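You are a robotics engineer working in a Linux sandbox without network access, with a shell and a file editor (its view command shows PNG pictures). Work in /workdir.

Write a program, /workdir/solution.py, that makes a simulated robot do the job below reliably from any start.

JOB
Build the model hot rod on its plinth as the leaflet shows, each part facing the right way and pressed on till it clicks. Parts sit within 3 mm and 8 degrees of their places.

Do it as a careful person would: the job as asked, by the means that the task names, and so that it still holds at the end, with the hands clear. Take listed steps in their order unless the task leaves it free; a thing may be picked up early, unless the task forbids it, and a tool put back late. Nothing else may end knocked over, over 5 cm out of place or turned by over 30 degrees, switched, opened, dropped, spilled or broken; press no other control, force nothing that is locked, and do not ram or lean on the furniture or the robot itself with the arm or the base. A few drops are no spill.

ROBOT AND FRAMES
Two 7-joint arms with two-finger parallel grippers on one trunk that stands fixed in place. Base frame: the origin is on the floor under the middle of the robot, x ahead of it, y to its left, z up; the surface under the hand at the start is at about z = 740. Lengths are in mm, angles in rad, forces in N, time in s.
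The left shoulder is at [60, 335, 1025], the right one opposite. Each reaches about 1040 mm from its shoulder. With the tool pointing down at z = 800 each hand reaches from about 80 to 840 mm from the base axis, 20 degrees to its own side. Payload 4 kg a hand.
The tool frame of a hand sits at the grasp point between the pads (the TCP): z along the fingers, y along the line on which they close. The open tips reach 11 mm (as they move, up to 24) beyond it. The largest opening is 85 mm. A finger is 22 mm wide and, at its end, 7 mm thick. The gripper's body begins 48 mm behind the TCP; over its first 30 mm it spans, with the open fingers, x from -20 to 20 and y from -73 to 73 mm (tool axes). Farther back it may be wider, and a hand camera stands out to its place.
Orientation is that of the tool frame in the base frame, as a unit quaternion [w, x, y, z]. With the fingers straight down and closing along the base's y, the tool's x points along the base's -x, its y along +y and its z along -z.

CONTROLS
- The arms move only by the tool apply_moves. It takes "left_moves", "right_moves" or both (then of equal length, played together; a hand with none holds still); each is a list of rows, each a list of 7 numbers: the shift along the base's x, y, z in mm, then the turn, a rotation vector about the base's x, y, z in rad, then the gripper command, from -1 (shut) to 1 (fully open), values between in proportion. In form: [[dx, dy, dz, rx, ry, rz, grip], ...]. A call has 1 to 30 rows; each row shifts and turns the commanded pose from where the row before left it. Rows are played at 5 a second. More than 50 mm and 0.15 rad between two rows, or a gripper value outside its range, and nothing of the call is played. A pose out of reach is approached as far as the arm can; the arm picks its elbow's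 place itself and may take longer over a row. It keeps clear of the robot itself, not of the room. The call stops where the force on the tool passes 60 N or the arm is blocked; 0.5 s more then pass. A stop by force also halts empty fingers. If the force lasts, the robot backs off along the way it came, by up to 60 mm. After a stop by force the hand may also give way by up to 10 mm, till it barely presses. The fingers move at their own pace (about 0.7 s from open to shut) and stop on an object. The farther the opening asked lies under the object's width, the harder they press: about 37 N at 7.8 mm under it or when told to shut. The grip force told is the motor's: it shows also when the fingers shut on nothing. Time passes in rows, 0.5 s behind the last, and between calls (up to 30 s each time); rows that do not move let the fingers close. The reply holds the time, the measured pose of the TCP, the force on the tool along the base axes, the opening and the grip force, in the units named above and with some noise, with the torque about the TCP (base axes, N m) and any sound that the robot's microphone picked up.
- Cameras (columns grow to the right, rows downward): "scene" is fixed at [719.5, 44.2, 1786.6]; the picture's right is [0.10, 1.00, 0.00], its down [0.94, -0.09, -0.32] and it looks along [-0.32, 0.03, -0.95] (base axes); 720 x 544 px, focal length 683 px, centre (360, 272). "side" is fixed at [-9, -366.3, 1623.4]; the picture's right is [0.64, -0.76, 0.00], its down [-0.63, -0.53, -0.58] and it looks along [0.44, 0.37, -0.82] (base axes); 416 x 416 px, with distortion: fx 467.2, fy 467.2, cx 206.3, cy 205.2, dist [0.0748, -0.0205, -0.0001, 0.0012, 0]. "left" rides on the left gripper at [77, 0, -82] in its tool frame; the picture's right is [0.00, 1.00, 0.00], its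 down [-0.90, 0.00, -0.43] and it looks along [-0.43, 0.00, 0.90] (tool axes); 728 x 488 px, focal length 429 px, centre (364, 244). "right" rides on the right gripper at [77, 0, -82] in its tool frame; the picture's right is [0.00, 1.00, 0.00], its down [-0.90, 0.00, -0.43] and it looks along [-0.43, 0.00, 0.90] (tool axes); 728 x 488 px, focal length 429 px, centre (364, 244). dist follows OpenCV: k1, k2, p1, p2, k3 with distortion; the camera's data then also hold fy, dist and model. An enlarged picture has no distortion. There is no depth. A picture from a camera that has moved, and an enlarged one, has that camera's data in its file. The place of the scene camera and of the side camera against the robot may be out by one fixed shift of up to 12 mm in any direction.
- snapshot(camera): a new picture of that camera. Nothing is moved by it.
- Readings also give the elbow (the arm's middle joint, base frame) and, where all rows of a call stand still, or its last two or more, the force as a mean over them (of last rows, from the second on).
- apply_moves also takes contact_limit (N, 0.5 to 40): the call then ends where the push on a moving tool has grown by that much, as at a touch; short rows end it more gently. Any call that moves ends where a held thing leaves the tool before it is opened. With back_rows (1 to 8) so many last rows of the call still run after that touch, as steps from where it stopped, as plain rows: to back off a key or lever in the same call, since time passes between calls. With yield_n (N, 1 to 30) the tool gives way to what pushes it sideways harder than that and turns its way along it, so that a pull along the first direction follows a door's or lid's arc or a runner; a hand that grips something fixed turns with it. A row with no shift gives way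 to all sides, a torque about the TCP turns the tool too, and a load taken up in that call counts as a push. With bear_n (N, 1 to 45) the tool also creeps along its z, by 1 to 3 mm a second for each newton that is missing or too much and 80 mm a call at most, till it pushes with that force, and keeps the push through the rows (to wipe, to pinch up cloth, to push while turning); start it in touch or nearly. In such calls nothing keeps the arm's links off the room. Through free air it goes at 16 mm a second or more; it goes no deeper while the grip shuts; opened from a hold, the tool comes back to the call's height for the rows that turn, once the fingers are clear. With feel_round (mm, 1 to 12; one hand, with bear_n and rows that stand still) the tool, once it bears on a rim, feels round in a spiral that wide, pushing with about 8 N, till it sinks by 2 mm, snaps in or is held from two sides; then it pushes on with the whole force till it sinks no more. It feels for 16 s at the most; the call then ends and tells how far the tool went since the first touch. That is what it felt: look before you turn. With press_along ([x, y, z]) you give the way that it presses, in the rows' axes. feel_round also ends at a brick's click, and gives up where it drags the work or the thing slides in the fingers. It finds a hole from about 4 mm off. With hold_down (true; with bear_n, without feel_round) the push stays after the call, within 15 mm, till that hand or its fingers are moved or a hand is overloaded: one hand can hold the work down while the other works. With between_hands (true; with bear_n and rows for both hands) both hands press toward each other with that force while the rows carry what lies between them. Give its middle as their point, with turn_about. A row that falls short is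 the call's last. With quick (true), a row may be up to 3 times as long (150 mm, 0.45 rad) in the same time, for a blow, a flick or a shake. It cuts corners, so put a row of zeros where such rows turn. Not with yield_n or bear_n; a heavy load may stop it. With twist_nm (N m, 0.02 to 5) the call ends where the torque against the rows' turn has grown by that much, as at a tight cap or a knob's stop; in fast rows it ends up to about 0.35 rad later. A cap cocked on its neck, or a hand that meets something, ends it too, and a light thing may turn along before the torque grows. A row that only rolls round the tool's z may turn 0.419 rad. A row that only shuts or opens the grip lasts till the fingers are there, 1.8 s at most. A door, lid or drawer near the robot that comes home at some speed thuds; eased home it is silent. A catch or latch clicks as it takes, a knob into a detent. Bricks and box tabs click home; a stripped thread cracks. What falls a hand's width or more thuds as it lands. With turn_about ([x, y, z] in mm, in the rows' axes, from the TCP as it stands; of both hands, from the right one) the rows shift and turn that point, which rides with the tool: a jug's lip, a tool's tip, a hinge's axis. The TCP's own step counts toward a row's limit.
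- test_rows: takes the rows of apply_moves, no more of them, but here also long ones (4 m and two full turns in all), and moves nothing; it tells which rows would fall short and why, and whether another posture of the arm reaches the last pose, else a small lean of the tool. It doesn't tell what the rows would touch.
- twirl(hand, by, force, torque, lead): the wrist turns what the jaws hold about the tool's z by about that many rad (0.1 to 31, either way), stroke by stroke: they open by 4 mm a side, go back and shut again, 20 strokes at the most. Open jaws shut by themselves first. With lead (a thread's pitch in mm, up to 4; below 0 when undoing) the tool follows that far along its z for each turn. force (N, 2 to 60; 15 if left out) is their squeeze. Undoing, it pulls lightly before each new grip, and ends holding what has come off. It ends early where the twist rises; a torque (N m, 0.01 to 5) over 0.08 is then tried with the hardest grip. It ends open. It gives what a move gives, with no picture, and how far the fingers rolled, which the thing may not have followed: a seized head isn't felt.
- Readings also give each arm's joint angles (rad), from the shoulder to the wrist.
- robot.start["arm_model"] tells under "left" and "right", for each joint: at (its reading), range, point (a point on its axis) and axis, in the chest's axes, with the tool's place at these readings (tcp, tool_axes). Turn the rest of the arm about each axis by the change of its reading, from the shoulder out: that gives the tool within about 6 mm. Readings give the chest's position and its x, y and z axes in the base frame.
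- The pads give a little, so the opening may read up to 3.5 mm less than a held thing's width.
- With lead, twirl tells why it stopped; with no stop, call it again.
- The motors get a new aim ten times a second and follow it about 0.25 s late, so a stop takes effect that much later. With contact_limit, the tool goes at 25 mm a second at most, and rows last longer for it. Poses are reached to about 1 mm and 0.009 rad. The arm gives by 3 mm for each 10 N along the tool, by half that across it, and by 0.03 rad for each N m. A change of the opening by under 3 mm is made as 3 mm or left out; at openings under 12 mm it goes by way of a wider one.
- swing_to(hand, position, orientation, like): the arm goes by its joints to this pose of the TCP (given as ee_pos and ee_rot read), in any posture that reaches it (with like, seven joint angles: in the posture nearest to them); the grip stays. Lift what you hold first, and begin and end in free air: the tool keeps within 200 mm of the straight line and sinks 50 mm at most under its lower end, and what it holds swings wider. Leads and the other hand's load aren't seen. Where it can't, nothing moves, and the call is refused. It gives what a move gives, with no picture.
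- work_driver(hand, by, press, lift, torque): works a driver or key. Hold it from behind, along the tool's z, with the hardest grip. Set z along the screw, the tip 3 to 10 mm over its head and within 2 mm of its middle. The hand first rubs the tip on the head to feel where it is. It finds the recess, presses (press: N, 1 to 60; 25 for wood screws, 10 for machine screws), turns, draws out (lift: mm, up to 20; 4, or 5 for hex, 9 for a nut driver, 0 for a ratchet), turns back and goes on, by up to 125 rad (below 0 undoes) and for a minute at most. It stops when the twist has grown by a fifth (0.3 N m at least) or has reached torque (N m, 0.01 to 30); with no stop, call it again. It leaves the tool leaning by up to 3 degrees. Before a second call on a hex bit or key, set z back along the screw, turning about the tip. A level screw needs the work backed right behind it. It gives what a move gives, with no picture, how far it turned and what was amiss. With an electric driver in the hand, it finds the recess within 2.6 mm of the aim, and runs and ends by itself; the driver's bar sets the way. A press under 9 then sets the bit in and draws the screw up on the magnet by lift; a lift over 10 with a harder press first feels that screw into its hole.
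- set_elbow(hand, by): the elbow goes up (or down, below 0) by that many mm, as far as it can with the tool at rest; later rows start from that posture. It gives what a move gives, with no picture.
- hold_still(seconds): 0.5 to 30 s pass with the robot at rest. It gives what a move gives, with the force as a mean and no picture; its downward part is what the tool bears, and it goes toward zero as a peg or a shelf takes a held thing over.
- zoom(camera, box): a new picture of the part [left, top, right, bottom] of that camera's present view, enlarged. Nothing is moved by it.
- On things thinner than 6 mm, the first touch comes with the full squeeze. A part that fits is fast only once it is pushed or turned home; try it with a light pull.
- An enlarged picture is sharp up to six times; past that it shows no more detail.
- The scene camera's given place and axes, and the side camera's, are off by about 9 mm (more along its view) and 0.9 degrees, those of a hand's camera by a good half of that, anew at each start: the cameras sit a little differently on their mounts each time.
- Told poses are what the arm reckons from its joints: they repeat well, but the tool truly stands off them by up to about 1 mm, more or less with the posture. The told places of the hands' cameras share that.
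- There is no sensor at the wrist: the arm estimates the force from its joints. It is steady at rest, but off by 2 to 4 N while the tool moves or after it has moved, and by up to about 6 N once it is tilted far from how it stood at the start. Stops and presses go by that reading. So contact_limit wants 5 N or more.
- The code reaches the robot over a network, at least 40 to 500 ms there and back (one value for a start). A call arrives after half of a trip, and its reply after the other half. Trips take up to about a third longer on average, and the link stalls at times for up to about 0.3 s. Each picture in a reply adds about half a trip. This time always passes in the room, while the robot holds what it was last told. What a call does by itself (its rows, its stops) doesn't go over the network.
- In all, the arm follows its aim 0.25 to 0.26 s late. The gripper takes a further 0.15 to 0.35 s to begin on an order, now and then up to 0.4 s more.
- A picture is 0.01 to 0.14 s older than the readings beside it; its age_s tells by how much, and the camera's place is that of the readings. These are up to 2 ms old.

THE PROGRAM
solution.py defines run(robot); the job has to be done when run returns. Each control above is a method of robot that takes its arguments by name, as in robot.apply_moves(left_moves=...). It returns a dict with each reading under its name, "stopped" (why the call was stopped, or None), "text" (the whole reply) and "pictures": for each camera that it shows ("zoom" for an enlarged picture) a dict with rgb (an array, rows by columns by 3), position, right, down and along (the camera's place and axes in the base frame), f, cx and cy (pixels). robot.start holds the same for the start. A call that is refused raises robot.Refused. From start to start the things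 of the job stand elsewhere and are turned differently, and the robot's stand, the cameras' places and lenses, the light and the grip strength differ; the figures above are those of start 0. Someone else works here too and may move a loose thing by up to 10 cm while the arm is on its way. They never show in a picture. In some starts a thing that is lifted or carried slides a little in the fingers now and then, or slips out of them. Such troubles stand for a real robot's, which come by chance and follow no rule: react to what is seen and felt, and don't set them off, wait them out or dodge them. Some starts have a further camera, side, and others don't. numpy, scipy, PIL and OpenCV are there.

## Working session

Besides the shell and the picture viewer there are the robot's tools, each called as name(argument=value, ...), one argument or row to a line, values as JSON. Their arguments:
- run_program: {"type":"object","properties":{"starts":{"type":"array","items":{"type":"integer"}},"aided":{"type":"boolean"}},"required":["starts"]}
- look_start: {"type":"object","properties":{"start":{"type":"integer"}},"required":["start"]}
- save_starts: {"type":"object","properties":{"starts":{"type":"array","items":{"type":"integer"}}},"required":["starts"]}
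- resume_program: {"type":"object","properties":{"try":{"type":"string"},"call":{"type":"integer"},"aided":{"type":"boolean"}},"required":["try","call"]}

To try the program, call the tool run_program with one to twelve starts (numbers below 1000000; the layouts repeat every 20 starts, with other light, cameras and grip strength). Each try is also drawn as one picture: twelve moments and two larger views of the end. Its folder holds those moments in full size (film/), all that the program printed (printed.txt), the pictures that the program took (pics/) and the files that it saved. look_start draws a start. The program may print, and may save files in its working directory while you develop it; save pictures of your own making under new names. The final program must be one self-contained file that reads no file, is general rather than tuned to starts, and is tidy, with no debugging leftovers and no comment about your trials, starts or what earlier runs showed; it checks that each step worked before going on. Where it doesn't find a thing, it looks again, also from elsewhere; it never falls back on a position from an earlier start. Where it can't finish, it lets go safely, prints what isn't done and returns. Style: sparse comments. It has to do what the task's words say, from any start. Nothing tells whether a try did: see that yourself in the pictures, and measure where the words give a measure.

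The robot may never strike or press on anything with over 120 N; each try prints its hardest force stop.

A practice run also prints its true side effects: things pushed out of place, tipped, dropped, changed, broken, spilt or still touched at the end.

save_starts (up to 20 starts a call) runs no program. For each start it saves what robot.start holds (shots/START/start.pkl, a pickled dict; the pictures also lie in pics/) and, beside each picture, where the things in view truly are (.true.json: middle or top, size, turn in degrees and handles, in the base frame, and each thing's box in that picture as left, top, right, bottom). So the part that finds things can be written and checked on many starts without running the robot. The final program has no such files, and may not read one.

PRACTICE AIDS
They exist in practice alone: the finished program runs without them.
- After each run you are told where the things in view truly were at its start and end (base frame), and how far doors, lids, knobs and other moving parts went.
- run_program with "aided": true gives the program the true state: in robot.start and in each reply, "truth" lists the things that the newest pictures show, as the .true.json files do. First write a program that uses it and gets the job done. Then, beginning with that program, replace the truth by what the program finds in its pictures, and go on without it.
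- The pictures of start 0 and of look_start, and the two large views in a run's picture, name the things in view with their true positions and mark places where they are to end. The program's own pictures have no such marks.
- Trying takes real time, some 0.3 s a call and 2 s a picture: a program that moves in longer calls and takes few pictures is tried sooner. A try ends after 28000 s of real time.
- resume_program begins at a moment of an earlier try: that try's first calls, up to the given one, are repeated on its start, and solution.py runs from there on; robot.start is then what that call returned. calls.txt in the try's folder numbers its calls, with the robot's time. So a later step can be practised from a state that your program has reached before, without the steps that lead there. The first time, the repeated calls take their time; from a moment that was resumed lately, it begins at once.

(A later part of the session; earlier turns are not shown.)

```bash
cd /workdir; ls; ls src dev runs; wc -l src/*.py dev/*.py; cat src/a_geometry.py
```

```text
dev
pics
runs
shots
solution.py
src
start0
dev:
ba.py
cal005.pkl
chassis.pkl
corr0.pkl
lib.py
models.py
ortho.py
pfit.py
sheet.py
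survey_head.py

runs:
002_start0
003_start0
004_start0
005_start0
006_start0

src:
a_geometry.py
b_kit.py
c_vision.py
d_gripper.py
e_arm.py
f_hand.py
g_layout.py
  253 src/a_geometry.py
   36 src/b_kit.py
  154 src/c_vision.py
   52 src/d_gripper.py
   63 src/e_arm.py
  197 src/f_hand.py
  102 src/g_layout.py
   40 dev/ba.py
   22 dev/lib.py
  116 dev/models.py
   19 dev/ortho.py
   32 dev/pfit.py
   20 dev/sheet.py
   48 dev/survey_head.py
 1154 total
"""Builds the model hot rod on its plinth, in the order of the leaflet.

Every part is modelled as a union of convex pieces. The hand cameras are calibrated on the
chassis, parts are located by fitting their edges to several pictures, and a part that lies
the wrong way up is passed from one hand to the other. Lengths are in mm; poses are 4x4.
"""
import itertools
from functools import lru_cache

import cv2
import numpy as np
from scipy.spatial import ConvexHull, cKDTree
from scipy.spatial.transform import Rotation

X, Y, Z = np.eye(3)
HANDS = ('left', 'right')


# ---------------------------------------------------------------- geometry

def unit(v):
    v = np.asarray(v, float)
    return v / np.maximum(np.linalg.norm(v, axis=-1, keepdims=True), 1e-12)


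def turn(vector):
    return cv2.Rodrigues(np.asarray(vector, float))[0]


def turn_vector(R):
    return Rotation.from_matrix(R).as_rotvec()


def pose(p=(0, 0, 0), R=np.eye(3)):
    T = np.eye(4)
    T[:3, :3], T[:3, 3] = R, p
    return T


def inverse(T):
    return pose(-T[:3, :3].T @ T[:3, 3], T[:3, :3].T)


def apply(T, points):
    return np.asarray(points, float) @ T[:3, :3].T + T[:3, 3]


def shifted(T, by):
    return pose(T[:3, 3] + by, T[:3, :3])


def nudged(T, step, pivot):
    """T shifted by step[:3] and turned by step[3:] about the pivot, in the outer frame."""
    R = turn(step[3:])
    return pose(pivot + step[:3] - R @ pivot, R) @ T


def gap(A, B, point=(0, 0, 0)):
    """Distance at a point of the body, and angle, between two of its poses."""
    cos = (np.trace(A[:3, :3].T @ B[:3, :3]) - 1) / 2
    return np.linalg.norm(apply(A, point) - apply(B, point)), np.arccos(np.clip(cos, -1, 1))


def frame(z, y):
    """Axes with this z, and a y as near to the given one as can be."""
    z = unit(z)
    x = unit(np.cross(y, z))
    return np.stack([x, np.cross(z, x), z], axis=-1)


def across(v):
    return unit(np.cross(v, X if abs(v[0]) < 0.8 * np.linalg.norm(v) else Y))


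def sphere_points(n):
    k = np.arange(n) + 0.5
    z, a = 1 - 2 * k / n, np.pi * (1 + 5 ** 0.5) * k
    return np.c_[np.sqrt(1 - z * z) * np.cos(a), np.sqrt(1 - z * z) * np.sin(a), z]


def box(x, y, z):
    """Corners of a box; a single number stands for the span from -it to +it."""
    spans = [(-s, s) if np.isscalar(s) else s for s in (x, y, z)]
    return np.array(list(itertools.product(*spans)), float)


def circle(centre, axis, radius, n=16):
    u = across(axis)
    a = np.arange(n)[:, None] * 2 * np.pi / n
    return np.asarray(centre) + radius * (np.cos(a) * u + np.sin(a) * np.cross(unit(axis), u))


def lathe(origin, axis, profile, n=16):
    return np.vstack([circle(np.asarray(origin) + at * unit(axis), axis, r, n) for at, r in profile])


def rod(a, b, radius, n=16):
    axis = np.subtract(b, a)
    return lathe(a, axis, [(0, radius), (np.linalg.norm(axis), radius)], n)


def tube(path, radius, n=12):
    """Convex pieces of a pipe with mitred bends."""
    path = np.asarray(path, float)
    way = unit(np.diff(path, axis=0))
    mitres = unit(np.vstack([way[:1], way[:-1] + way[1:], way[-1:]]))
    pieces = []
    for k, along in enumerate(way):
        ring = circle((0, 0, 0), along, radius, n)
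        pieces.append(np.vstack([path[j] + ring - np.outer(ring @ mitres[j] / (along @ mitres[j]), along)
                                 for j in (k, k + 1)]))
    return pieces


def mirrored(points):
    """The points (x, y, z) together with (x, -y, z)."""
    points = np.asarray(points, float)
    return np.vstack([points, points * [1, -1, 1]])


def peg(x, y, z, half_x, half_y):
    return np.vstack([box(half_x, half_y, (0, 4.1)), box(half_x - 0.9, half_y - 0.9, (4.1, 5))]) + [x, y, z]


def socket(half_x, half_y):
    return np.array([(half_x, half_y, 0), (-half_x, half_y, 0), (-half_x, -half_y, 0), (half_x, -half_y, 0)])


class Solid:
    """A union of convex pieces, each given by its corner points."""

    def __init__(self, pieces):
        self.pieces = [np.asarray(p, float) for p in pieces]
        self.hulls = [ConvexHull(p) for p in self.pieces]
        planes = [h.equations[np.unique(h.equations.round(3) + 0.0, axis=0, return_index=True)[1]]
                  for h in self.hulls]
        self.planes = [p.astype(np.float32) for p in planes]
        self.all_planes = np.vstack(self.planes)
        self.starts = np.cumsum([0] + [len(p) for p in planes[:-1]])
        self.corners = np.vstack(self.pieces)
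        self.low, self.high = self.corners.min(0), self.corners.max(0)
        self.centre = (self.low + self.high) / 2
        self.radius = np.linalg.norm(self.corners - self.centre, axis=1).max()
        self.middles = np.array([(p.min(0) + p.max(0)) / 2 for p in self.pieces])
        self.radii = np.array([np.linalg.norm(p - m, axis=1).max() for p, m in zip(self.pieces, self.middles)])

    def piece_distances(self, points):
        """For each piece and point, how far outside the point is (below 0 inside)."""
        heights = self.all_planes[:, :3] @ np.asarray(points, np.float32).T + self.all_planes[:, 3:]
        return np.maximum.reduceat(heights, self.starts, axis=0)

    def distance(self, points):
        return self.piece_distances(points).min(0)

    def hides(self, points, eye, skin=0.12):
        """Whether the solid stands between each point and the eye."""
        rays = eye - points
        to_middles = self.middles - eye
        reach = to_middles @ unit(rays).T
        near = (to_middles ** 2).sum(1)[:, None] - reach ** 2 < self.radii[:, None] ** 2
        hidden = np.zeros(len(points), bool)
        starts, rays = points.astype(np.float32), rays.astype(np.float32)
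        for planes, candidates in zip(self.planes, near):
            k = np.flatnonzero(candidates & ~hidden)
            if len(k):
                slope = planes[:, :3] @ rays[k].T + 1e-9
                t = -(planes[:, :3] @ starts[k].T + planes[:, 3:] + skin) / slope
                enter = np.where(slope < 0, t, 0).max(0, initial=0)
                hidden[k] = enter < np.where(slope > 0, t, 1).min(0, initial=1)
        return hidden

    def hull_edges(self):
        """(piece, corner, corner, normal, normal) for each edge of each piece."""
        for i, h in enumerate(self.hulls):
            normals = h.equations[:, :3]
            for f, k in zip(*np.nonzero(h.neighbors > np.arange(len(normals))[:, None])):
                g = h.neighbors[f, k]
                if normals[f] @ normals[g] < 0.9995:
                    a, b = np.delete(h.simplices[f], k)
                    yield i, a, b, normals[f], normals[g]

    def surface(self, step):
        """Evenly spread points of the outer surface, their normals and their pieces."""
        points, normals, owners = [], [], []
        for i, (h, corners) in enumerate(zip(self.hulls, self.pieces)):
            triangles = corners[h.simplices]
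            sides = triangles[:, 1:] - triangles[:, :1]
            area = np.linalg.norm(np.cross(sides[:, 0], sides[:, 1]), axis=1) / 2
            n = int(area.sum() / step ** 2 * 5) + 8
            rng = np.random.default_rng(i)
            f = rng.choice(len(area), n, p=area / area.sum())
            uv = rng.random((n, 2))
            uv = np.where(uv.sum(1, keepdims=True) > 1, 1 - uv, uv)
            points.append(triangles[f, 0] + np.einsum('nk,nkj->nj', uv, sides[f]))
            normals.append(h.equations[f, :3])
            owners.append(np.full(n, i))
        points, normals, owners = np.vstack(points), np.vstack(normals), np.concatenate(owners)
        keep = thinned(points, step)
        keep = keep[self.distance(points[keep] + 0.1 * normals[keep]) > 0]
        return points[keep], normals[keep], owners[keep]


def thinned(points, step):
    cells = np.floor(points / step).astype(np.int64) + 2 ** 19
    return np.unique(cells @ [2 ** 40, 2 ** 20, 1], return_index=True)[1]


class Shape(Solid):
    """A solid with paint, and with points along the edges that a picture can show."""

    def __init__(self, painted, outlines=(), step=1.5):
        super().__init__([piece for _, piece in painted])
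        self.paints = np.array([paint for paint, _ in painted])
        self.step = step
        self.nodes = np.vstack([self.corners, *outlines])
        first = np.cumsum([0] + [len(p) for p in self.pieces])
        edges = [(first[i] + a, first[i] + b, i, n, m) for i, a, b, n, m in self.hull_edges()]
        at = first[-1]
        for outline in outlines:
            edges += [(at + k, at + (k + 1) % len(outline), -1, X, -X) for k in range(len(outline))]
            at += len(outline)
        a, b, owner, n1, n2 = (np.array(v) for v in zip(*edges))
        length = np.linalg.norm(self.nodes[b] - self.nodes[a], axis=1)
        count = np.maximum(np.round(length / step), 1).astype(int)
        k = np.repeat(np.arange(len(a)), count)
        t = (np.concatenate([np.arange(c) for c in count]) + 0.5) / count[k]
        points = self.nodes[a[k]] * (1 - t[:, None]) + self.nodes[b[k]] * t[:, None]
        tangents = unit(self.nodes[b[k]] - self.nodes[a[k]])
        crease = (n1[k] * n2[k]).sum(1) < np.cos(0.6)
        keep = self.distance(points) > -0.1
        keep &= ~(crease & self.is_seam(points, tangents) & (owner[k] >= 0))
        k = k[keep]
        self.edge_points, self.tangents, self.crease = points[keep], tangents[keep], crease[keep]
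        self.faces, self.lengths, self.edge_owner = (n1[k], n2[k]), (length / count)[k], owner[k]
        self.anchors = a[k], b[k], t[keep]

    def is_seam(self, points, tangents):
        """Where two pieces of one paint meet flush, or a pipe goes on, there is no edge to see."""
        u = unit(np.cross(tangents, [0.53, 0.71, 0.46]))
        v = np.cross(tangents, u)
        inside = np.array([self.piece_distances(points + 0.2 * (np.cos(a) * u + np.sin(a) * v)) < 0
                           for a in np.arange(12) * np.pi / 6])
        touched, filled = inside.any(0), inside.any(1).sum(0)
        paints = sum(touched[self.paints == paint].any(0).astype(int) for paint in set(self.paints))
        return (filled == 12) | ((touched.sum(0) > 1) & (abs(filled - 6) <= 1) & (paints == 1))

    def seen_edges(self, eye):
        """Indices of the edge points that show from the eye (given in the shape's frame)."""
        rays = eye - self.edge_points
        a, b = ((rays * n).sum(1) > 0 for n in self.faces)
        k = np.flatnonzero((a != b) | (self.crease & a))
        k = k[abs((unit(rays[k]) * self.tangents[k]).sum(1)) < 0.96]
        return k[~self.hides(self.edge_points[k], eye)]
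```

```bash
cd /workdir; cat src/b_kit.py src/c_vision.py
```

```text
# ---------------------------------------------------------------- the kit
# The car's nose points along -x. A part's origin is the middle of its socket's mouth.

TABLE, BOARD, DECK = 740.0, 8.0, 49.0
FRONT_AXLE, REAR_AXLE = (-87.8, 33.5, 37.8), (75.7, 32.7, 42.9)


def chassis_shape():
    pieces = [('wood', box(134.3, 61.5, (0, 15.7))), ('frame', box((-110.4, 108.3), 17.1, (45, DECK)))]
    pieces += [('steel', peg(x, 0, DECK, a, b)) for x, a, b in (
        (-104, 2.5, 6), (-87, 2.5, 8), (-48, 10, 5), (26, 14, 8), (73, 2.5, 10), (97, 4, 6))]
    pieces += [('black', rod((x, 0, 15.7), (x, 0, 45), 5.9)) for x in (-50, 40)]
    for (x, y, z), radius, end, paint in ((FRONT_AXLE, 2.5, 43.4, 'steel'), (REAR_AXLE, 4, 50.5, 'frame')):
        pieces.append((paint, rod((x, 2.7 - y, z), (x, y - 2.7, z), radius)))
        for out in (Y, -Y):
            pieces += [('steel', lathe((x, 0, z), out, [(y - 2.7, 6.4), (y, 6.4)])),
                       ('steel', lathe((x, 0, z), out, [(y, 2.5), (end - 1.3, 2.5), (end, 1.6)]))]
    for s in (1, -1):
        pieces += [('frame', box((-111.3, 109.3), (s * 17.1, s * 22.6), (41.4, 48.45))),
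                   ('frame', box((-65.6, -30.1), (s * 22.6, s * 36.9), (44.2, DECK))),
                   ('steel', peg(-48, s * 31, DECK, 9, 2.45))]
    return Shape(pieces, step=2.5)


def stand_shape():
    lean = turn(0.535 * Y)
    cells = [box((0, 0), (y - 100, y), (z, z + 88))[[0, 1, 3, 2]] @ lean.T
             for y in (200, 100, 0, -100) for z in (14, 102, 190)]
    return Shape([('white', box((0, 3), 210, (3, 309)) @ lean.T)], cells, step=8)


CHASSIS, STAND = chassis_shape(), stand_shape()
MAT = Shape([('wood', box(99.6, 119.6, (0, BOARD)))], step=5)
RACK = Shape([('wood', box(25.6, 81.6, (0, BOARD)))], step=5)


# ---------------------------------------------------------------- pictures

def sample(image, uv):
    """The image at pixel positions of shape (rows, columns, 2); zero outside it."""
    return cv2.remap(image, np.ascontiguousarray(uv, np.float32), None, cv2.INTER_LINEAR)


def saturate(contrast):
    return contrast / (contrast + 0.035)


class View:
    """A picture, the pose of its camera, and the solids that stand in the way in it."""

    def __init__(self, picture, correction=np.eye(4)):
        U, _, Vt = np.linalg.svd(np.array([picture[k] for k in ('right', 'down', 'along')], float).T)
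        self.told = pose(picture['position'], U @ Vt)
        self.T = self.told @ correction
        self.rgb, self.f = np.ascontiguousarray(picture['rgb']), picture['f']
        self.middle = np.array([picture['cx'], picture['cy']]) - 0.5
        self.size = np.array(self.rgb.shape[1::-1])
        self.blockers = []
        self.levels = {}

    @property
    def eye(self):
        return self.T[:3, 3]

    def project(self, points):
        q = (points - self.eye) @ self.T[:3, :3]
        depth = np.maximum(q[..., 2], 1.0)
        return q[..., :2] * (self.f / depth)[..., None] + self.middle, depth

    def rays(self, uv):
        xy = (np.asarray(uv, float) - self.middle) / self.f
        return unit(np.concatenate([xy, np.ones_like(xy[..., :1])], -1) @ self.T[:3, :3].T)

    def on_level(self, uv, z):
        rays = self.rays(uv)
        return self.eye + rays * ((z - self.eye[2]) / np.minimum(rays[..., 2:], -1e-3))

    def shows(self, points, border=3):
        uv, _ = self.project(points)
        seen = ((uv > border) & (uv < self.size - 1 - border)).all(1)
        for solid, T in self.blockers:
            k, back = np.flatnonzero(seen), inverse(T)
            if len(k):
                seen[k] = ~solid.hides(apply(back, points[k]), apply(back, self.eye))
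        return seen

    def free_pixels(self):
        """255 where no blocker is in the way."""
        free = np.full(self.rgb.shape[:2], 255, np.uint8)
        for solid, T in self.blockers:
            for piece in solid.pieces:
                uv, depth = self.project(apply(T, piece))
                if depth.min() > 15:
                    cv2.fillConvexPoly(free, cv2.convexHull(uv.astype(np.int32)), 0)
        return cv2.erode(free, np.ones((25, 25)))

    def edge_field(self, level):
        """Squared relative contrast at double its direction's angle, at 1 / 2**level of the size."""
        if level not in self.levels:
            image = self.rgb.astype(np.float32)
            for _ in range(level):
                image = cv2.pyrDown(image)
            image = cv2.GaussianBlur(image, (0, 0), 0.5 if level else 0.8)
            gx, gy = (cv2.Scharr(image, -1, *d, scale=1 / 32) for d in ((1, 0), (0, 1)))
            light = cv2.GaussianBlur(image.mean(2), (0, 0), 2.0) + 0.15 * image.mean() + 4
            field = np.dstack([(gx * gx - gy * gy).sum(2), 2 * (gx * gy).sum(2)])
            self.levels[level] = field / (light * light)[..., None]
        return self.levels[level]

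    def edge_lines(self, points, tangents):
        """Pixel, image normal, and the world direction (in px per mm) that moves the edge along it."""
        uv, depth = self.project(points)
        along = unit(self.project(points + 0.1 * tangents)[0] - uv)
        normal = np.stack([-along[..., 1], along[..., 0]], -1)
        lean = -(normal * (uv - self.middle)).sum(-1) / self.f
        way = np.concatenate([normal, lean[..., None]], -1) @ self.T[:3, :3].T
        return uv, normal, way * (self.f / depth)[..., None]


class Matches:
    """The image edges that lie within reach (mm) of a shape's edges in one view."""

    def __init__(self, view, shape, T, reach, seen=None, every=1):
        self.seen = visible_edges(view, shape, T) if seen is None else seen
        self.index = k = self.seen[::every]
        self.points = apply(T, shape.edge_points[k])
        self.lengths = shape.lengths[k] * every
        if not len(k):
            self.ways, self.offsets, self.strengths, self.pixel = np.zeros((0, 3)), np.zeros(0), np.zeros(0), 1.0
            return
        uv, normal, way = view.edge_lines(self.points, shape.tangents[k] @ T[:3, :3].T)
        scale = np.linalg.norm(way, axis=1)
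        self.ways, self.pixel = way / scale[:, None], 1 / scale.mean()
        span = max(reach / self.pixel, 2.5)
        level = int(np.clip(np.log2(span / 5), 0, 3))
        steps = np.arange(-np.ceil(span / 2 ** level) - 1, np.ceil(span / 2 ** level) + 2)
        field = sample(view.edge_field(level), uv[:, None] / 2 ** level + steps[:, None] * normal[:, None])
        nx, ny = normal[:, :1], normal[:, 1:]
        contrast = np.sqrt(np.maximum(field[..., 0] * (nx * nx - ny * ny) + field[..., 1] * 2 * nx * ny, 0))
        before, here, after = contrast[:, :-2], contrast[:, 1:-1], contrast[:, 2:]
        at = (steps[1:-1] + 0.5 * (after - before) / np.maximum(2 * here - before - after, 1e-6)) * 2 ** level
        strength = np.where((here >= before) & (here > after), saturate(here), 0)
        best = np.arange(len(k)), (strength * np.exp(-2 * np.minimum((at / span) ** 2, 9))).argmax(1)
        self.strengths = strength[best]
        self.offsets = np.where(self.strengths > 0, at[best], 0) / scale

    def weights(self, width):
        width = max(width, 0.7 * self.pixel)
        return self.lengths * self.strengths ** 2 / (1 + (self.offsets / width) ** 2) ** 2

    def jacobian(self, pivot):
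        return np.hstack([self.ways, np.cross(self.points - pivot, self.ways)])

    def support(self):
        """How well each edge point is borne out by the picture, from 0 to 1."""
        return self.strengths * np.exp(-0.5 * (self.offsets / np.hypot(0.3, 0.6 * self.pixel)) ** 2)


def visible_edges(view, shape, T):
    k = shape.seen_edges(apply(inverse(T), view.eye))
    return k[view.shows(apply(T, shape.edge_points[k]))]


def fit(views, shape, T, reaches=(3, 3, 2, 1.2, 0.7, 0.7), stiffness=None, home=None, every=1):
    """Moves the shape onto the pictures' edges; stiffness (6x6) holds it to the pose home."""
    home = T if home is None else home
    seen, seen_at = [None] * len(views), T
    for reach in reaches:
        pivot = apply(T, shape.centre)
        if gap(T, seen_at)[1] > 0.04:
            seen, seen_at = [None] * len(views), T
        H, g = np.diag([0.3] * 3 + [30.0] * 3), np.zeros(6)
        for i, view in enumerate(views):
            m = Matches(view, shape, T, reach, seen[i], every)
            seen[i], J, w = m.seen, m.jacobian(pivot), m.weights(0.5 * reach)
            H, g = H + (J.T * w) @ J, g + J.T @ (w * m.offsets)
        if stiffness is not None:
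            away = np.r_[apply(home, shape.centre) - pivot, turn_vector(home[:3, :3] @ T[:3, :3].T)]
            H, g = H + stiffness, g + stiffness @ away
        T = nudged(T, np.linalg.solve(H, g), pivot)
    return T


def edge_support(views, shape, T):
    """Mean support of the shape's visible edges, and how many mm of them show."""
    matches = [Matches(view, shape, T, 0.9) for view in views]
    length = sum(m.lengths.sum() for m in matches)
    return sum(m.lengths @ m.support() for m in matches) / max(length, 1.0), length
```

```bash
cd /workdir; cat src/d_gripper.py src/e_arm.py src/f_hand.py src/g_layout.py
```

```text
# ---------------------------------------------------------------- the gripper

DOWN = np.diag([-1.0, 1.0, -1.0])
CAMERA = pose((76.6, 0, -82.0), frame((-np.sin(0.4451), 0, np.cos(0.4451)), (-1, 0, 0)))


def tip_reach(opening):
    """How far beyond the TCP the finger tips stand at this opening."""
    return np.sqrt(57.5 ** 2 - (opening / 2 - 5.7) ** 2) - 33.0


def link(a, b, half_width, radius):
    return np.vstack([rod((-half_width, *p), (half_width, *p), radius, 8) for p in (a, b)])


@lru_cache(None)
def gripper(opening):
    """The hand as a solid in its tool frame; the two pads come first."""
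    y, tip = opening / 2, tip_reach(opening)
    swing = 0.8 * (1 - opening / 85)
    knuckle, joint = (y + 7.5, tip - 44.5), (y + 25.5, tip - 51)
    crank = (30.6 + 31.7 * np.cos(swing - 0.117), -83.5 + 31.7 * np.sin(swing - 0.117))
    finger = [box(11, (y, y + 7.5), (tip - 37.5, tip)),
              box(7.5, (y + 7, y + 13), (tip - 38, tip - 5)),
              link(knuckle, joint, 13.5, 6.5),
              link(knuckle, (13.2, -77.5), 17, 6.5),
              link(joint, crank, 16, 6.5),
              link(crank, (30.6, -83.5), 7, 8)]
    body = [np.vstack([box(15, 22, (-49, -48)), box(20, 43, (-102, -78))]),
            lathe((0, 0, 0), Z, [(-100, 39), (-180, 39), (-215, 47), (-300, 47)], 12),
            box((-57, -30), 19, (-123, -83)),
            np.vstack([box((64, 99), 18, (-118, -83)), box((35, 36), 6, (-130, -116))]),
            box((30, 77), 47, (-172, -133))]
    return Solid([piece * [1, side, 1] for piece in finger for side in (1, -1)] + body)


@lru_cache(None)
def gripper_points(opening):
    solid = gripper(opening)
    fine, coarse = solid.surface(3.0)[0], solid.surface(9.0)[0]
    return np.vstack([fine[fine[:, 2] > -60], coarse[coarse[:, 2] <= -60], solid.pieces[0], solid.pieces[1]])


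def hand_spheres(opening):
    """Rows of x, y, z and radius that cover the hand."""
    y, tip = opening / 2, tip_reach(opening)
    sides = [(0, y + 6, tip - 9, 15), (0, y + 7, tip - 28, 16), (0, y + 16, tip - 48, 23),
             (0, 52, -74, 29), (55, 24, -152, 35)]
    return np.array([(x, s * y, z, r) for x, y, z, r in sides for s in (1, -1)] + [
        (0, 0, -72, 33), (0, 0, -120, 44), (0, 0, -170, 46), (-42, 0, -103, 30), (81, 0, -100, 29)])


# ---------------------------------------------------------------- the arms

def reading_pose(reading, hand):
    w, x, y, z = reading[hand + '_ee_rot']
    return pose(reading[hand + '_ee_pos'], Rotation.from_quat([x, y, z, w]).as_matrix())


class Arm:
    """Kinematics of one arm, for many postures at once."""

    def __init__(self, start, hand):
        model = start['arm_model'][hand]
        chest = pose(start['chest position'], np.array(start['chest axes']).T)
        self.at, self.limits = np.array(model['at']), np.array(model['range'])[:, 1]
        self.lower = np.array(model['range'])[:, 0]
        self.points = apply(chest, model['point'])
        self.axes = unit(np.array(model['axis']) @ chest[:3, :3].T)
        self.tool = chest @ pose(model['tcp'], frame(*np.array(model['tool_axes'])[[2, 1]]))
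        self.skews = np.cross(np.eye(3), self.axes[:, None])

    def forward(self, q):
        """Tool poses, and a point and the direction of each joint's axis."""
        angles = (np.atleast_2d(q) - self.at)[..., None, None]
        turns = np.eye(3) + np.sin(angles) * self.skews + (1 - np.cos(angles)) * (self.skews @ self.skews)
        n = len(angles)
        R, p = np.broadcast_to(np.eye(3), (n, 3, 3)), np.zeros((n, 3))
        points, axes = np.empty((n, 7, 3)), np.empty((n, 7, 3))
        for j in range(7):
            points[:, j], axes[:, j] = R @ self.points[j] + p, R @ self.axes[j]
            R = R @ turns[:, j]
            p = points[:, j] - R @ self.points[j]
        T = np.tile(np.eye(4), (n, 1, 1))
        T[:, :3, :3], T[:, :3, 3] = R @ self.tool[:3, :3], R @ self.tool[:3, 3] + p
        return T, points, axes

    def margin(self, q):
        """How far the joint nearest to its end is from it."""
        return np.minimum(self.limits - q, q - self.lower).min(-1)

    def solve(self, goals, q, rounds=25, ease=0.0):
        """Postures near the seeds q that reach the goals, and whether they do."""
        q = np.array(q, float)
        for k in range(rounds + 1):
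            T, points, axes = self.forward(q)
            twist = Rotation.from_matrix(goals[..., :3, :3] @ T[:, :3, :3].transpose(0, 2, 1)).as_rotvec()
            error = np.c_[(goals[..., :3, 3] - T[:, :3, 3]) / 300, twist]
            if k == rounds or (not ease and abs(error).max() < 1e-3):
                return q, np.linalg.norm(error, axis=1) < 6e-3
            Jt = np.concatenate([np.cross(axes, T[:, None, :3, 3] - points) / 300, axes], 2)
            J = Jt.transpose(0, 2, 1)
            back = Jt @ np.linalg.inv(J @ Jt + 2e-3 * np.eye(6))
            drift = ease * self.easing(q) if k < rounds - 4 else np.zeros_like(q)
            step = drift + (back @ (error - (J @ drift[..., None])[..., 0])[..., None])[..., 0]
            q += step / np.maximum(1, abs(step).max(1, keepdims=True) / 0.5)
            q = np.clip(q, self.lower + 0.02, self.limits - 0.02)

    def easing(self, q):
        """The way out of the joints' ends and toward an upright elbow."""
        push = np.maximum(0.6 - (q - self.lower), 0) - np.maximum(0.6 - (self.limits - q), 0)
        push[:, 2] -= 0.15 * q[:, 2]
        return push


class Trouble(Exception):
    """A step did not go as planned."""


class Hand:
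    """One arm with its gripper and camera."""

    def __init__(self, cell, name):
        self.cell, self.name, self.arm = cell, name, Arm(cell.reading, name)
        self.side = 1 if name == 'left' else -1
        self.correction = np.eye(4)
        self.command = 85.0
        self.held, self.hold = None, None
        self.seeds = np.random.default_rng(1).uniform(self.arm.lower, self.arm.limits, (400, 7))
        self.seeds[:, 1] = abs(self.seeds[:, 1]) * 0.6
        self.seeds[:, 0] *= 0.4
        self.seeds[:, 2] *= 0.5

    @property
    def other(self):
        return self.cell.hands[HANDS[self.side > 0]]

    @property
    def T(self):
        return reading_pose(self.cell.reading, self.name)

    @property
    def q(self):
        return np.array(self.cell.reading[self.name + '_joint angles'])

    @property
    def opening(self):
        return float(np.clip(self.cell.reading[self.name + '_grip_width'], 0, 85))

    @property
    def force(self):
        return np.array(self.cell.reading[self.name + '_ft_force'])

    def spheres(self, q, load=None):
        """Centres and radii of spheres round the arm, the hand and its load, for each posture."""
        T, joints, _ = self.arm.forward(q)
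        local = hand_spheres(self.opening)
        if load is None and self.held:
            load = np.r_[apply(self.hold, self.held.shape.centre), self.held.shape.radius]
        if load is not None:
            local = np.vstack([local, load])
        links = [joints[:, a] + t * (joints[:, b] - joints[:, a])
                 for a, b, n in ((1, 3, 6), (3, 5, 6), (5, 6, 2)) for t in np.arange(1, n + 1) / n]
        centres = local[:, :3] @ T[:, :3, :3].transpose(0, 2, 1) + T[:, None, :3, 3]
        radii = np.r_[local[:, 3], [52] * 5, 66, [50] * 5, 58, 48, 44]
        return np.concatenate([centres, np.stack(links, 1)], 1), radii

    def clearance(self, q, first=0, other_q=None):
        """Room between the spheres (from the given one on) and the things or the other arm."""
        centres, radii = self.spheres(q)
        centres, radii = centres[:, first:], radii[first:]
        room = self.cell.room(centres.reshape(-1, 3)).reshape(len(centres), -1) - radii
        theirs, their_radii = self.other.spheres(self.other.q if other_q is None else other_q)
        apart = np.linalg.norm(centres[:, :, None] - theirs[0], axis=3) - their_radii
        return np.minimum(room, apart.min(2) - radii).min(1)

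    def strain(self, q):
        """What speaks against a posture: joints near their ends, a straight arm, a low elbow, a long way."""
        elbow = self.arm.forward(q)[1][:, 3]
        return (40 * np.maximum(0.45 - self.arm.margin(q), 0) ** 2 + 3 * np.maximum(0.7 - q[:, 3], 0)
                + np.maximum(1330 - elbow[:, 2], 0) / 120 + np.maximum(230 - self.side * elbow[:, 1], 0) / 80
                + 2 * np.maximum(0.25 - abs(q[:, 5]), 0) + 0.12 * abs(q - self.q).sum(1))

    def postures(self, goals, seeds=10, room=10, first=0):
        """For each tool pose the easiest clear posture and its strain (inf if there is none)."""
        goals = np.reshape(goals, (-1, 4, 4))
        starts = np.vstack([self.q, self.seeds[:seeds - 1]])
        q, reached = self.arm.solve(np.repeat(goals, seeds, 0), np.tile(starts, (len(goals), 1)), 30, ease=0.35)
        cost = np.full(len(q), np.inf)
        k = np.flatnonzero(reached & (self.arm.margin(q) > 0.08))
        if len(k):
            cost[k] = np.where(self.clearance(q[k], first) > room, self.strain(q[k]), np.inf)
        best = np.arange(len(goals)) * seeds + cost.reshape(-1, seeds).argmin(1)
        return q[best], cost[best]

    def is_clear(self, a, b, room):
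        """Whether the swing between two postures keeps its distance, less so near its ends."""
        q = np.linspace(a, b, int(abs(b - a).max() / 0.05) + 3)
        found = self.clearance(q)
        tool = self.spheres(q)[0][:, :2].mean(1)
        allowed = [found[k] - 3 + 0.15 * np.linalg.norm(tool - tool[k], axis=1) for k in (0, -1)]
        return bool((found >= np.minimum(room, np.minimum(*allowed))).all())

    def route(self, goal, room=25):
        """Postures that lead to the goal, the goal last."""
        start = self.q
        if self.is_clear(start, goal, room):
            return [goal]
        ends = np.array([start, goal])
        tools = self.arm.forward(ends)[0]
        ways = [(-30, 0, 70), (-80, 0, 150), (-120, 100 * self.side, 220)]
        lifted = [self.arm.solve(np.array([shifted(T, way) for T in tools]), ends) for way in ways]
        routes = [[q[k] for k in picks] for q, ok in lifted for picks in ([0], [1], [0, 1]) if ok[picks].all()]
        rng = np.random.default_rng(0)
        for spread in np.linspace(0.3, 1.0, 40):
            via = (start + goal) / 2 + rng.normal(0, spread, 7) * [0.6, 0.5, 0.6, 0.5, 1, 1, 0.5]
            via = np.clip(via, self.arm.lower + 0.2, self.arm.limits - 0.2)
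            routes += [[via]] + [[q[0], via, q[1]] for q, ok in lifted[1:2] if ok.all()]
        for vias in routes:
            stops = [start, *vias, goal]
            if (self.clearance(np.array(vias)) > room).all() and all(
                    self.is_clear(a, b, room) for a, b in zip(stops, stops[1:])):
                return stops[1:]
        raise Trouble(f'no clear way for the {self.name} arm')

    def swing(self, goal, splits=2):
        T = self.arm.forward(goal)[0][0]
        path = self.arm.forward(np.linspace(self.q, goal, 9))[0][:, :3, 3]
        if splits == 0 or np.linalg.norm(path - np.linspace(path[0], path[-1], 9), axis=1).max() < 60:
            x, y, z, w = Rotation.from_matrix(T[:3, :3]).as_quat()
            try:
                return self.cell.call('swing_to', hand=self.name, position=T[:3, 3].tolist(),
                                      orientation=[w, x, y, z], like=goal.tolist())
            except self.cell.robot.Refused as refusal:
                if splits == 0:
                    raise Trouble(f'swing refused: {refusal}')
        self.swing((self.q + goal) / 2, splits - 1)
        return self.swing(goal, splits - 1)

    def travel(self, goal):
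        """Goes to a posture through free air."""
        for stop in self.route(goal):
            reply = self.swing(stop)
            if reply['stopped']:
                raise Trouble(f'the {self.name} arm was stopped: {reply["stopped"]}')

    def rows(self, shift, twist=np.zeros(3), step=30.0, count=1):
        n = int(max(count, np.ceil(np.linalg.norm(shift) / step), np.ceil(np.linalg.norm(twist) / 0.12)))
        return [(np.r_[shift, twist] / n).tolist() + [self.command / 42.5 - 1]] * n

    def play(self, rows, **options):
        while True:
            reply = self.cell.call('apply_moves', **{self.name + '_moves': rows[:30]}, **options)
            rows = rows[30:]
            if reply['stopped'] or not rows:
                return reply

    def move(self, T, step=30.0, **options):
        """Goes to a tool pose in a straight line."""
        now = self.T
        twist = turn_vector(T[:3, :3] @ now[:3, :3].T)
        return self.play(self.rows(T[:3, 3] - now[:3, 3], twist, step), **options)

    def shift(self, by, step=30.0, **options):
        return self.play(self.rows(np.asarray(by, float), step=step), **options)

    def set_opening(self, opening):
        self.command = float(np.clip(opening, 0, 85))
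        return self.play(self.rows(np.zeros(3), count=3))

    def look(self, point=None, radius=None, settle=True):
        """A picture from this hand: the whole view, or enlarged round a point."""
        if settle:
            self.cell.call('hold_still', seconds=0.5)
        if point is None:
            picture = self.cell.robot.snapshot(camera=self.name)['pictures'][self.name]
        else:
            wide = self.cell.robot.start['pictures'][self.name]
            size = np.array(wide['rgb'].shape[1::-1])
            q = apply(inverse(self.T @ CAMERA @ self.correction), point)
            half = np.clip(wide['f'] * radius / q[2], size[1] / 12, size[1] / 2) * size / size[1]
            middle = np.clip(wide['f'] * q[:2] / q[2] + [wide['cx'], wide['cy']], half, size - half)
            region = [int(v) for v in np.r_[middle - half, middle + half].round()]
            picture = self.cell.robot.zoom(camera=self.name, box=region)['pictures']['zoom']
        view = View(picture, self.correction)
        view.hand, view.tool = self, view.told @ inverse(CAMERA)
        view.blockers = [(gripper(round(self.opening)), view.tool)]
        return view

    def go_view(self, point, direction, distance, rolls=None, high=0.1):
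        """Takes the camera to where it sees the point along the direction, high in its picture."""
        upright = frame(direction, -X if abs(direction[0]) < 0.99 else -Z)
        rolls = np.arange(12) * np.pi / 6 if rolls is None else rolls
        eye = point - distance * unit(direction)
        goals = [pose(eye, upright @ turn(roll * Z) @ turn(-high * X)) @ inverse(CAMERA) for roll in rolls]
        q, cost = self.postures(np.array(goals), seeds=4, room=25)
        for k in np.argsort(cost)[:3]:
            if cost[k] < 9:
                try:
                    self.travel(q[k])
                    return True
                except Trouble:
                    continue
        return False

    def park(self):
        goals = [pose((330, 400 * self.side, 1010), turn(a * Z) @ DOWN) for a in np.arange(8) * np.pi / 4]
        if np.linalg.norm(self.T[:3, 3] - goals[0][:3, 3]) > 20:
            q, cost = self.postures(np.array(goals), seeds=4)
            self.travel(q[cost.argmin()])


# ---------------------------------------------------------------- finding the big things

class Plan:
    """The pictures projected onto level planes, on a grid of the table."""
    CELL, LOW, HIGH = 3.0, np.array([120.0, -640.0]), np.array([1020.0, 720.0])

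    def __init__(self, views):
        self.views, self.fields = views, {}
        self.xy = np.stack(np.meshgrid(*map(np.arange, self.LOW, self.HIGH, [self.CELL] * 2), indexing='ij'), -1)

    def field(self, z):
        """Edge directions (at the double angle) on which the pictures agree at this height."""
        if z not in self.fields:
            total, count = 0, 0
            for view in self.views:
                uv = view.project(np.dstack([self.xy, np.full(self.xy.shape[:2], z)]))[0]
                image = sample(cv2.GaussianBlur(view.rgb, (0, 0), 1.0), uv).astype(np.float32)
                valid = cv2.erode(sample(view.free_pixels(), uv), np.ones((5, 5))) > 0
                gx, gy = (cv2.Scharr(image, -1, *d, scale=1 / 32) for d in ((0, 1), (1, 0)))
                field = np.dstack([(gx * gx - gy * gy).sum(2), 2 * (gx * gy).sum(2)])
                size = np.linalg.norm(field, axis=2) + 1e-6
                weight = saturate(0.4 * np.sqrt(size) / (image.mean(2) + 15)) * valid / size
                total, count = total + field * weight[..., None], count + valid
            self.fields[z] = cv2.GaussianBlur(np.float32(total / (count[..., None] + 0.3)), (0, 0), 1.3)
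        return self.fields[z]

    def sweep(self, shape, yaws, count):
        """The likeliest upright poses of a shape on the table, by its level edges."""
        k = shape.seen_edges(np.array([-900.0, 0, 3000]))
        k = k[abs(shape.tangents[k, 2]) < 0.1]
        heights = (shape.edge_points[k, 2] / 8).round() * 8
        reach = int((shape.radius + np.linalg.norm(shape.centre[:2])) / self.CELL) + 1
        scores = np.zeros((len(yaws),) + self.xy.shape[:2], np.float32)
        for height in np.unique(heights):
            level = k[heights == height]
            if shape.lengths[level].sum() < 0.06 * shape.lengths[k].sum():
                continue
            field = self.field(TABLE + round(shape.edge_points[level, 2].mean()))
            for score, yaw in zip(scores, yaws):
                R = turn(yaw * Z)
                cells = (shape.edge_points[level] @ R.T / self.CELL).round().astype(int) + reach
                angle = 2 * np.arctan2(*(shape.tangents[level] @ R.T).T[1::-1])
                for channel, weight in enumerate((-np.cos(angle), -np.sin(angle))):
                    kernel = np.zeros((2 * reach + 1,) * 2, np.float32)
                    np.add.at(kernel, (cells[:, 0], cells[:, 1]), weight * shape.lengths[level])
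                    score += cv2.filter2D(field[..., channel], -1, kernel, borderType=cv2.BORDER_CONSTANT)
        found = []
        for _ in range(count):
            a, i, j = np.unravel_index(scores.argmax(), scores.shape)
            found.append(pose((*self.xy[i, j], TABLE), turn(yaws[a] * Z)))
            scores[max(a - 3, 0):a + 4, max(i - 8, 0):i + 9, max(j - 8, 0):j + 9] = -np.inf
        return found


ON_TABLE = np.diag([0, 0, 30.0, 3e6, 3e6, 0])


def best_fits(views, shape, guesses, reaches=(12, 12, 8, 6, 4, 3, 2)):
    """The guesses fitted to the pictures, as (support, pose), the best first."""
    fitted = [fit(views, shape, T, reaches, ON_TABLE) for T in guesses]
    return sorted([(edge_support(views, shape, T)[0], T) for T in fitted], key=lambda found: -found[0])


def calibrate(views, T, reaches=(4, 3, 2, 1.5, 1, 0.7, 0.7)):
    """Finds how each hand's camera sits on its mount, and the plinth's pose, from views of the chassis.

    Each view is also allowed the small error with which the arm reckons its pose.
    """
    hands = list({view.hand.name: view.hand for view in views}.values())
    slips = [np.zeros(6) for _ in views]
    n = 6 * (1 + len(hands) + len(views))
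    for reach in reaches:
        pivot = apply(T, CHASSIS.centre)
        H, g = np.zeros((n, n)), np.zeros(n)

        def hold(block, stiffness, away):
            k = np.arange(6) + 6 * block
            H[k, k] += stiffness
            g[k] += stiffness * away

        hold(0, np.array([1e-3, 1e-3, 0.3, 1e6, 1e6, 1]), np.r_[0, 0, TABLE - T[2, 3], np.cross(T[:3, 2], Z)])
        for i, hand in enumerate(hands):
            hold(1 + i, np.repeat([0.01, 3e3], 3), -np.r_[hand.correction[:3, 3], turn_vector(hand.correction[:3, :3])])
        for i, (view, slip) in enumerate(zip(views, slips)):
            hold(1 + len(hands) + i, np.repeat([1.0, 1e5], 3), -slip)
            view.T = nudged(view.told @ view.hand.correction, slip, view.tool[:3, 3])
            m = Matches(view, CHASSIS, T, reach)
            R = view.T[:3, :3]
            J = np.hstack([m.jacobian(pivot), -m.jacobian(view.eye) @ np.kron(np.eye(2), R), -m.jacobian(view.tool[:3, 3])])
            k = np.concatenate([np.arange(6) + 6 * b for b in (0, 1 + hands.index(view.hand), 1 + len(hands) + i)])
            w = m.weights(0.5 * reach)
            H[np.ix_(k, k)] += (J.T * w) @ J
            g[k] += J.T @ (w * m.offsets)
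        steps = np.linalg.solve(H, g).reshape(-1, 6)
        T = nudged(T, steps[0], pivot)
        for hand, step in zip(hands, steps[1:]):
            hand.correction = hand.correction @ pose(step[:3], turn(step[3:]))
        for slip, step in zip(slips, steps[1 + len(hands):]):
            slip += step
    return T, slips
```

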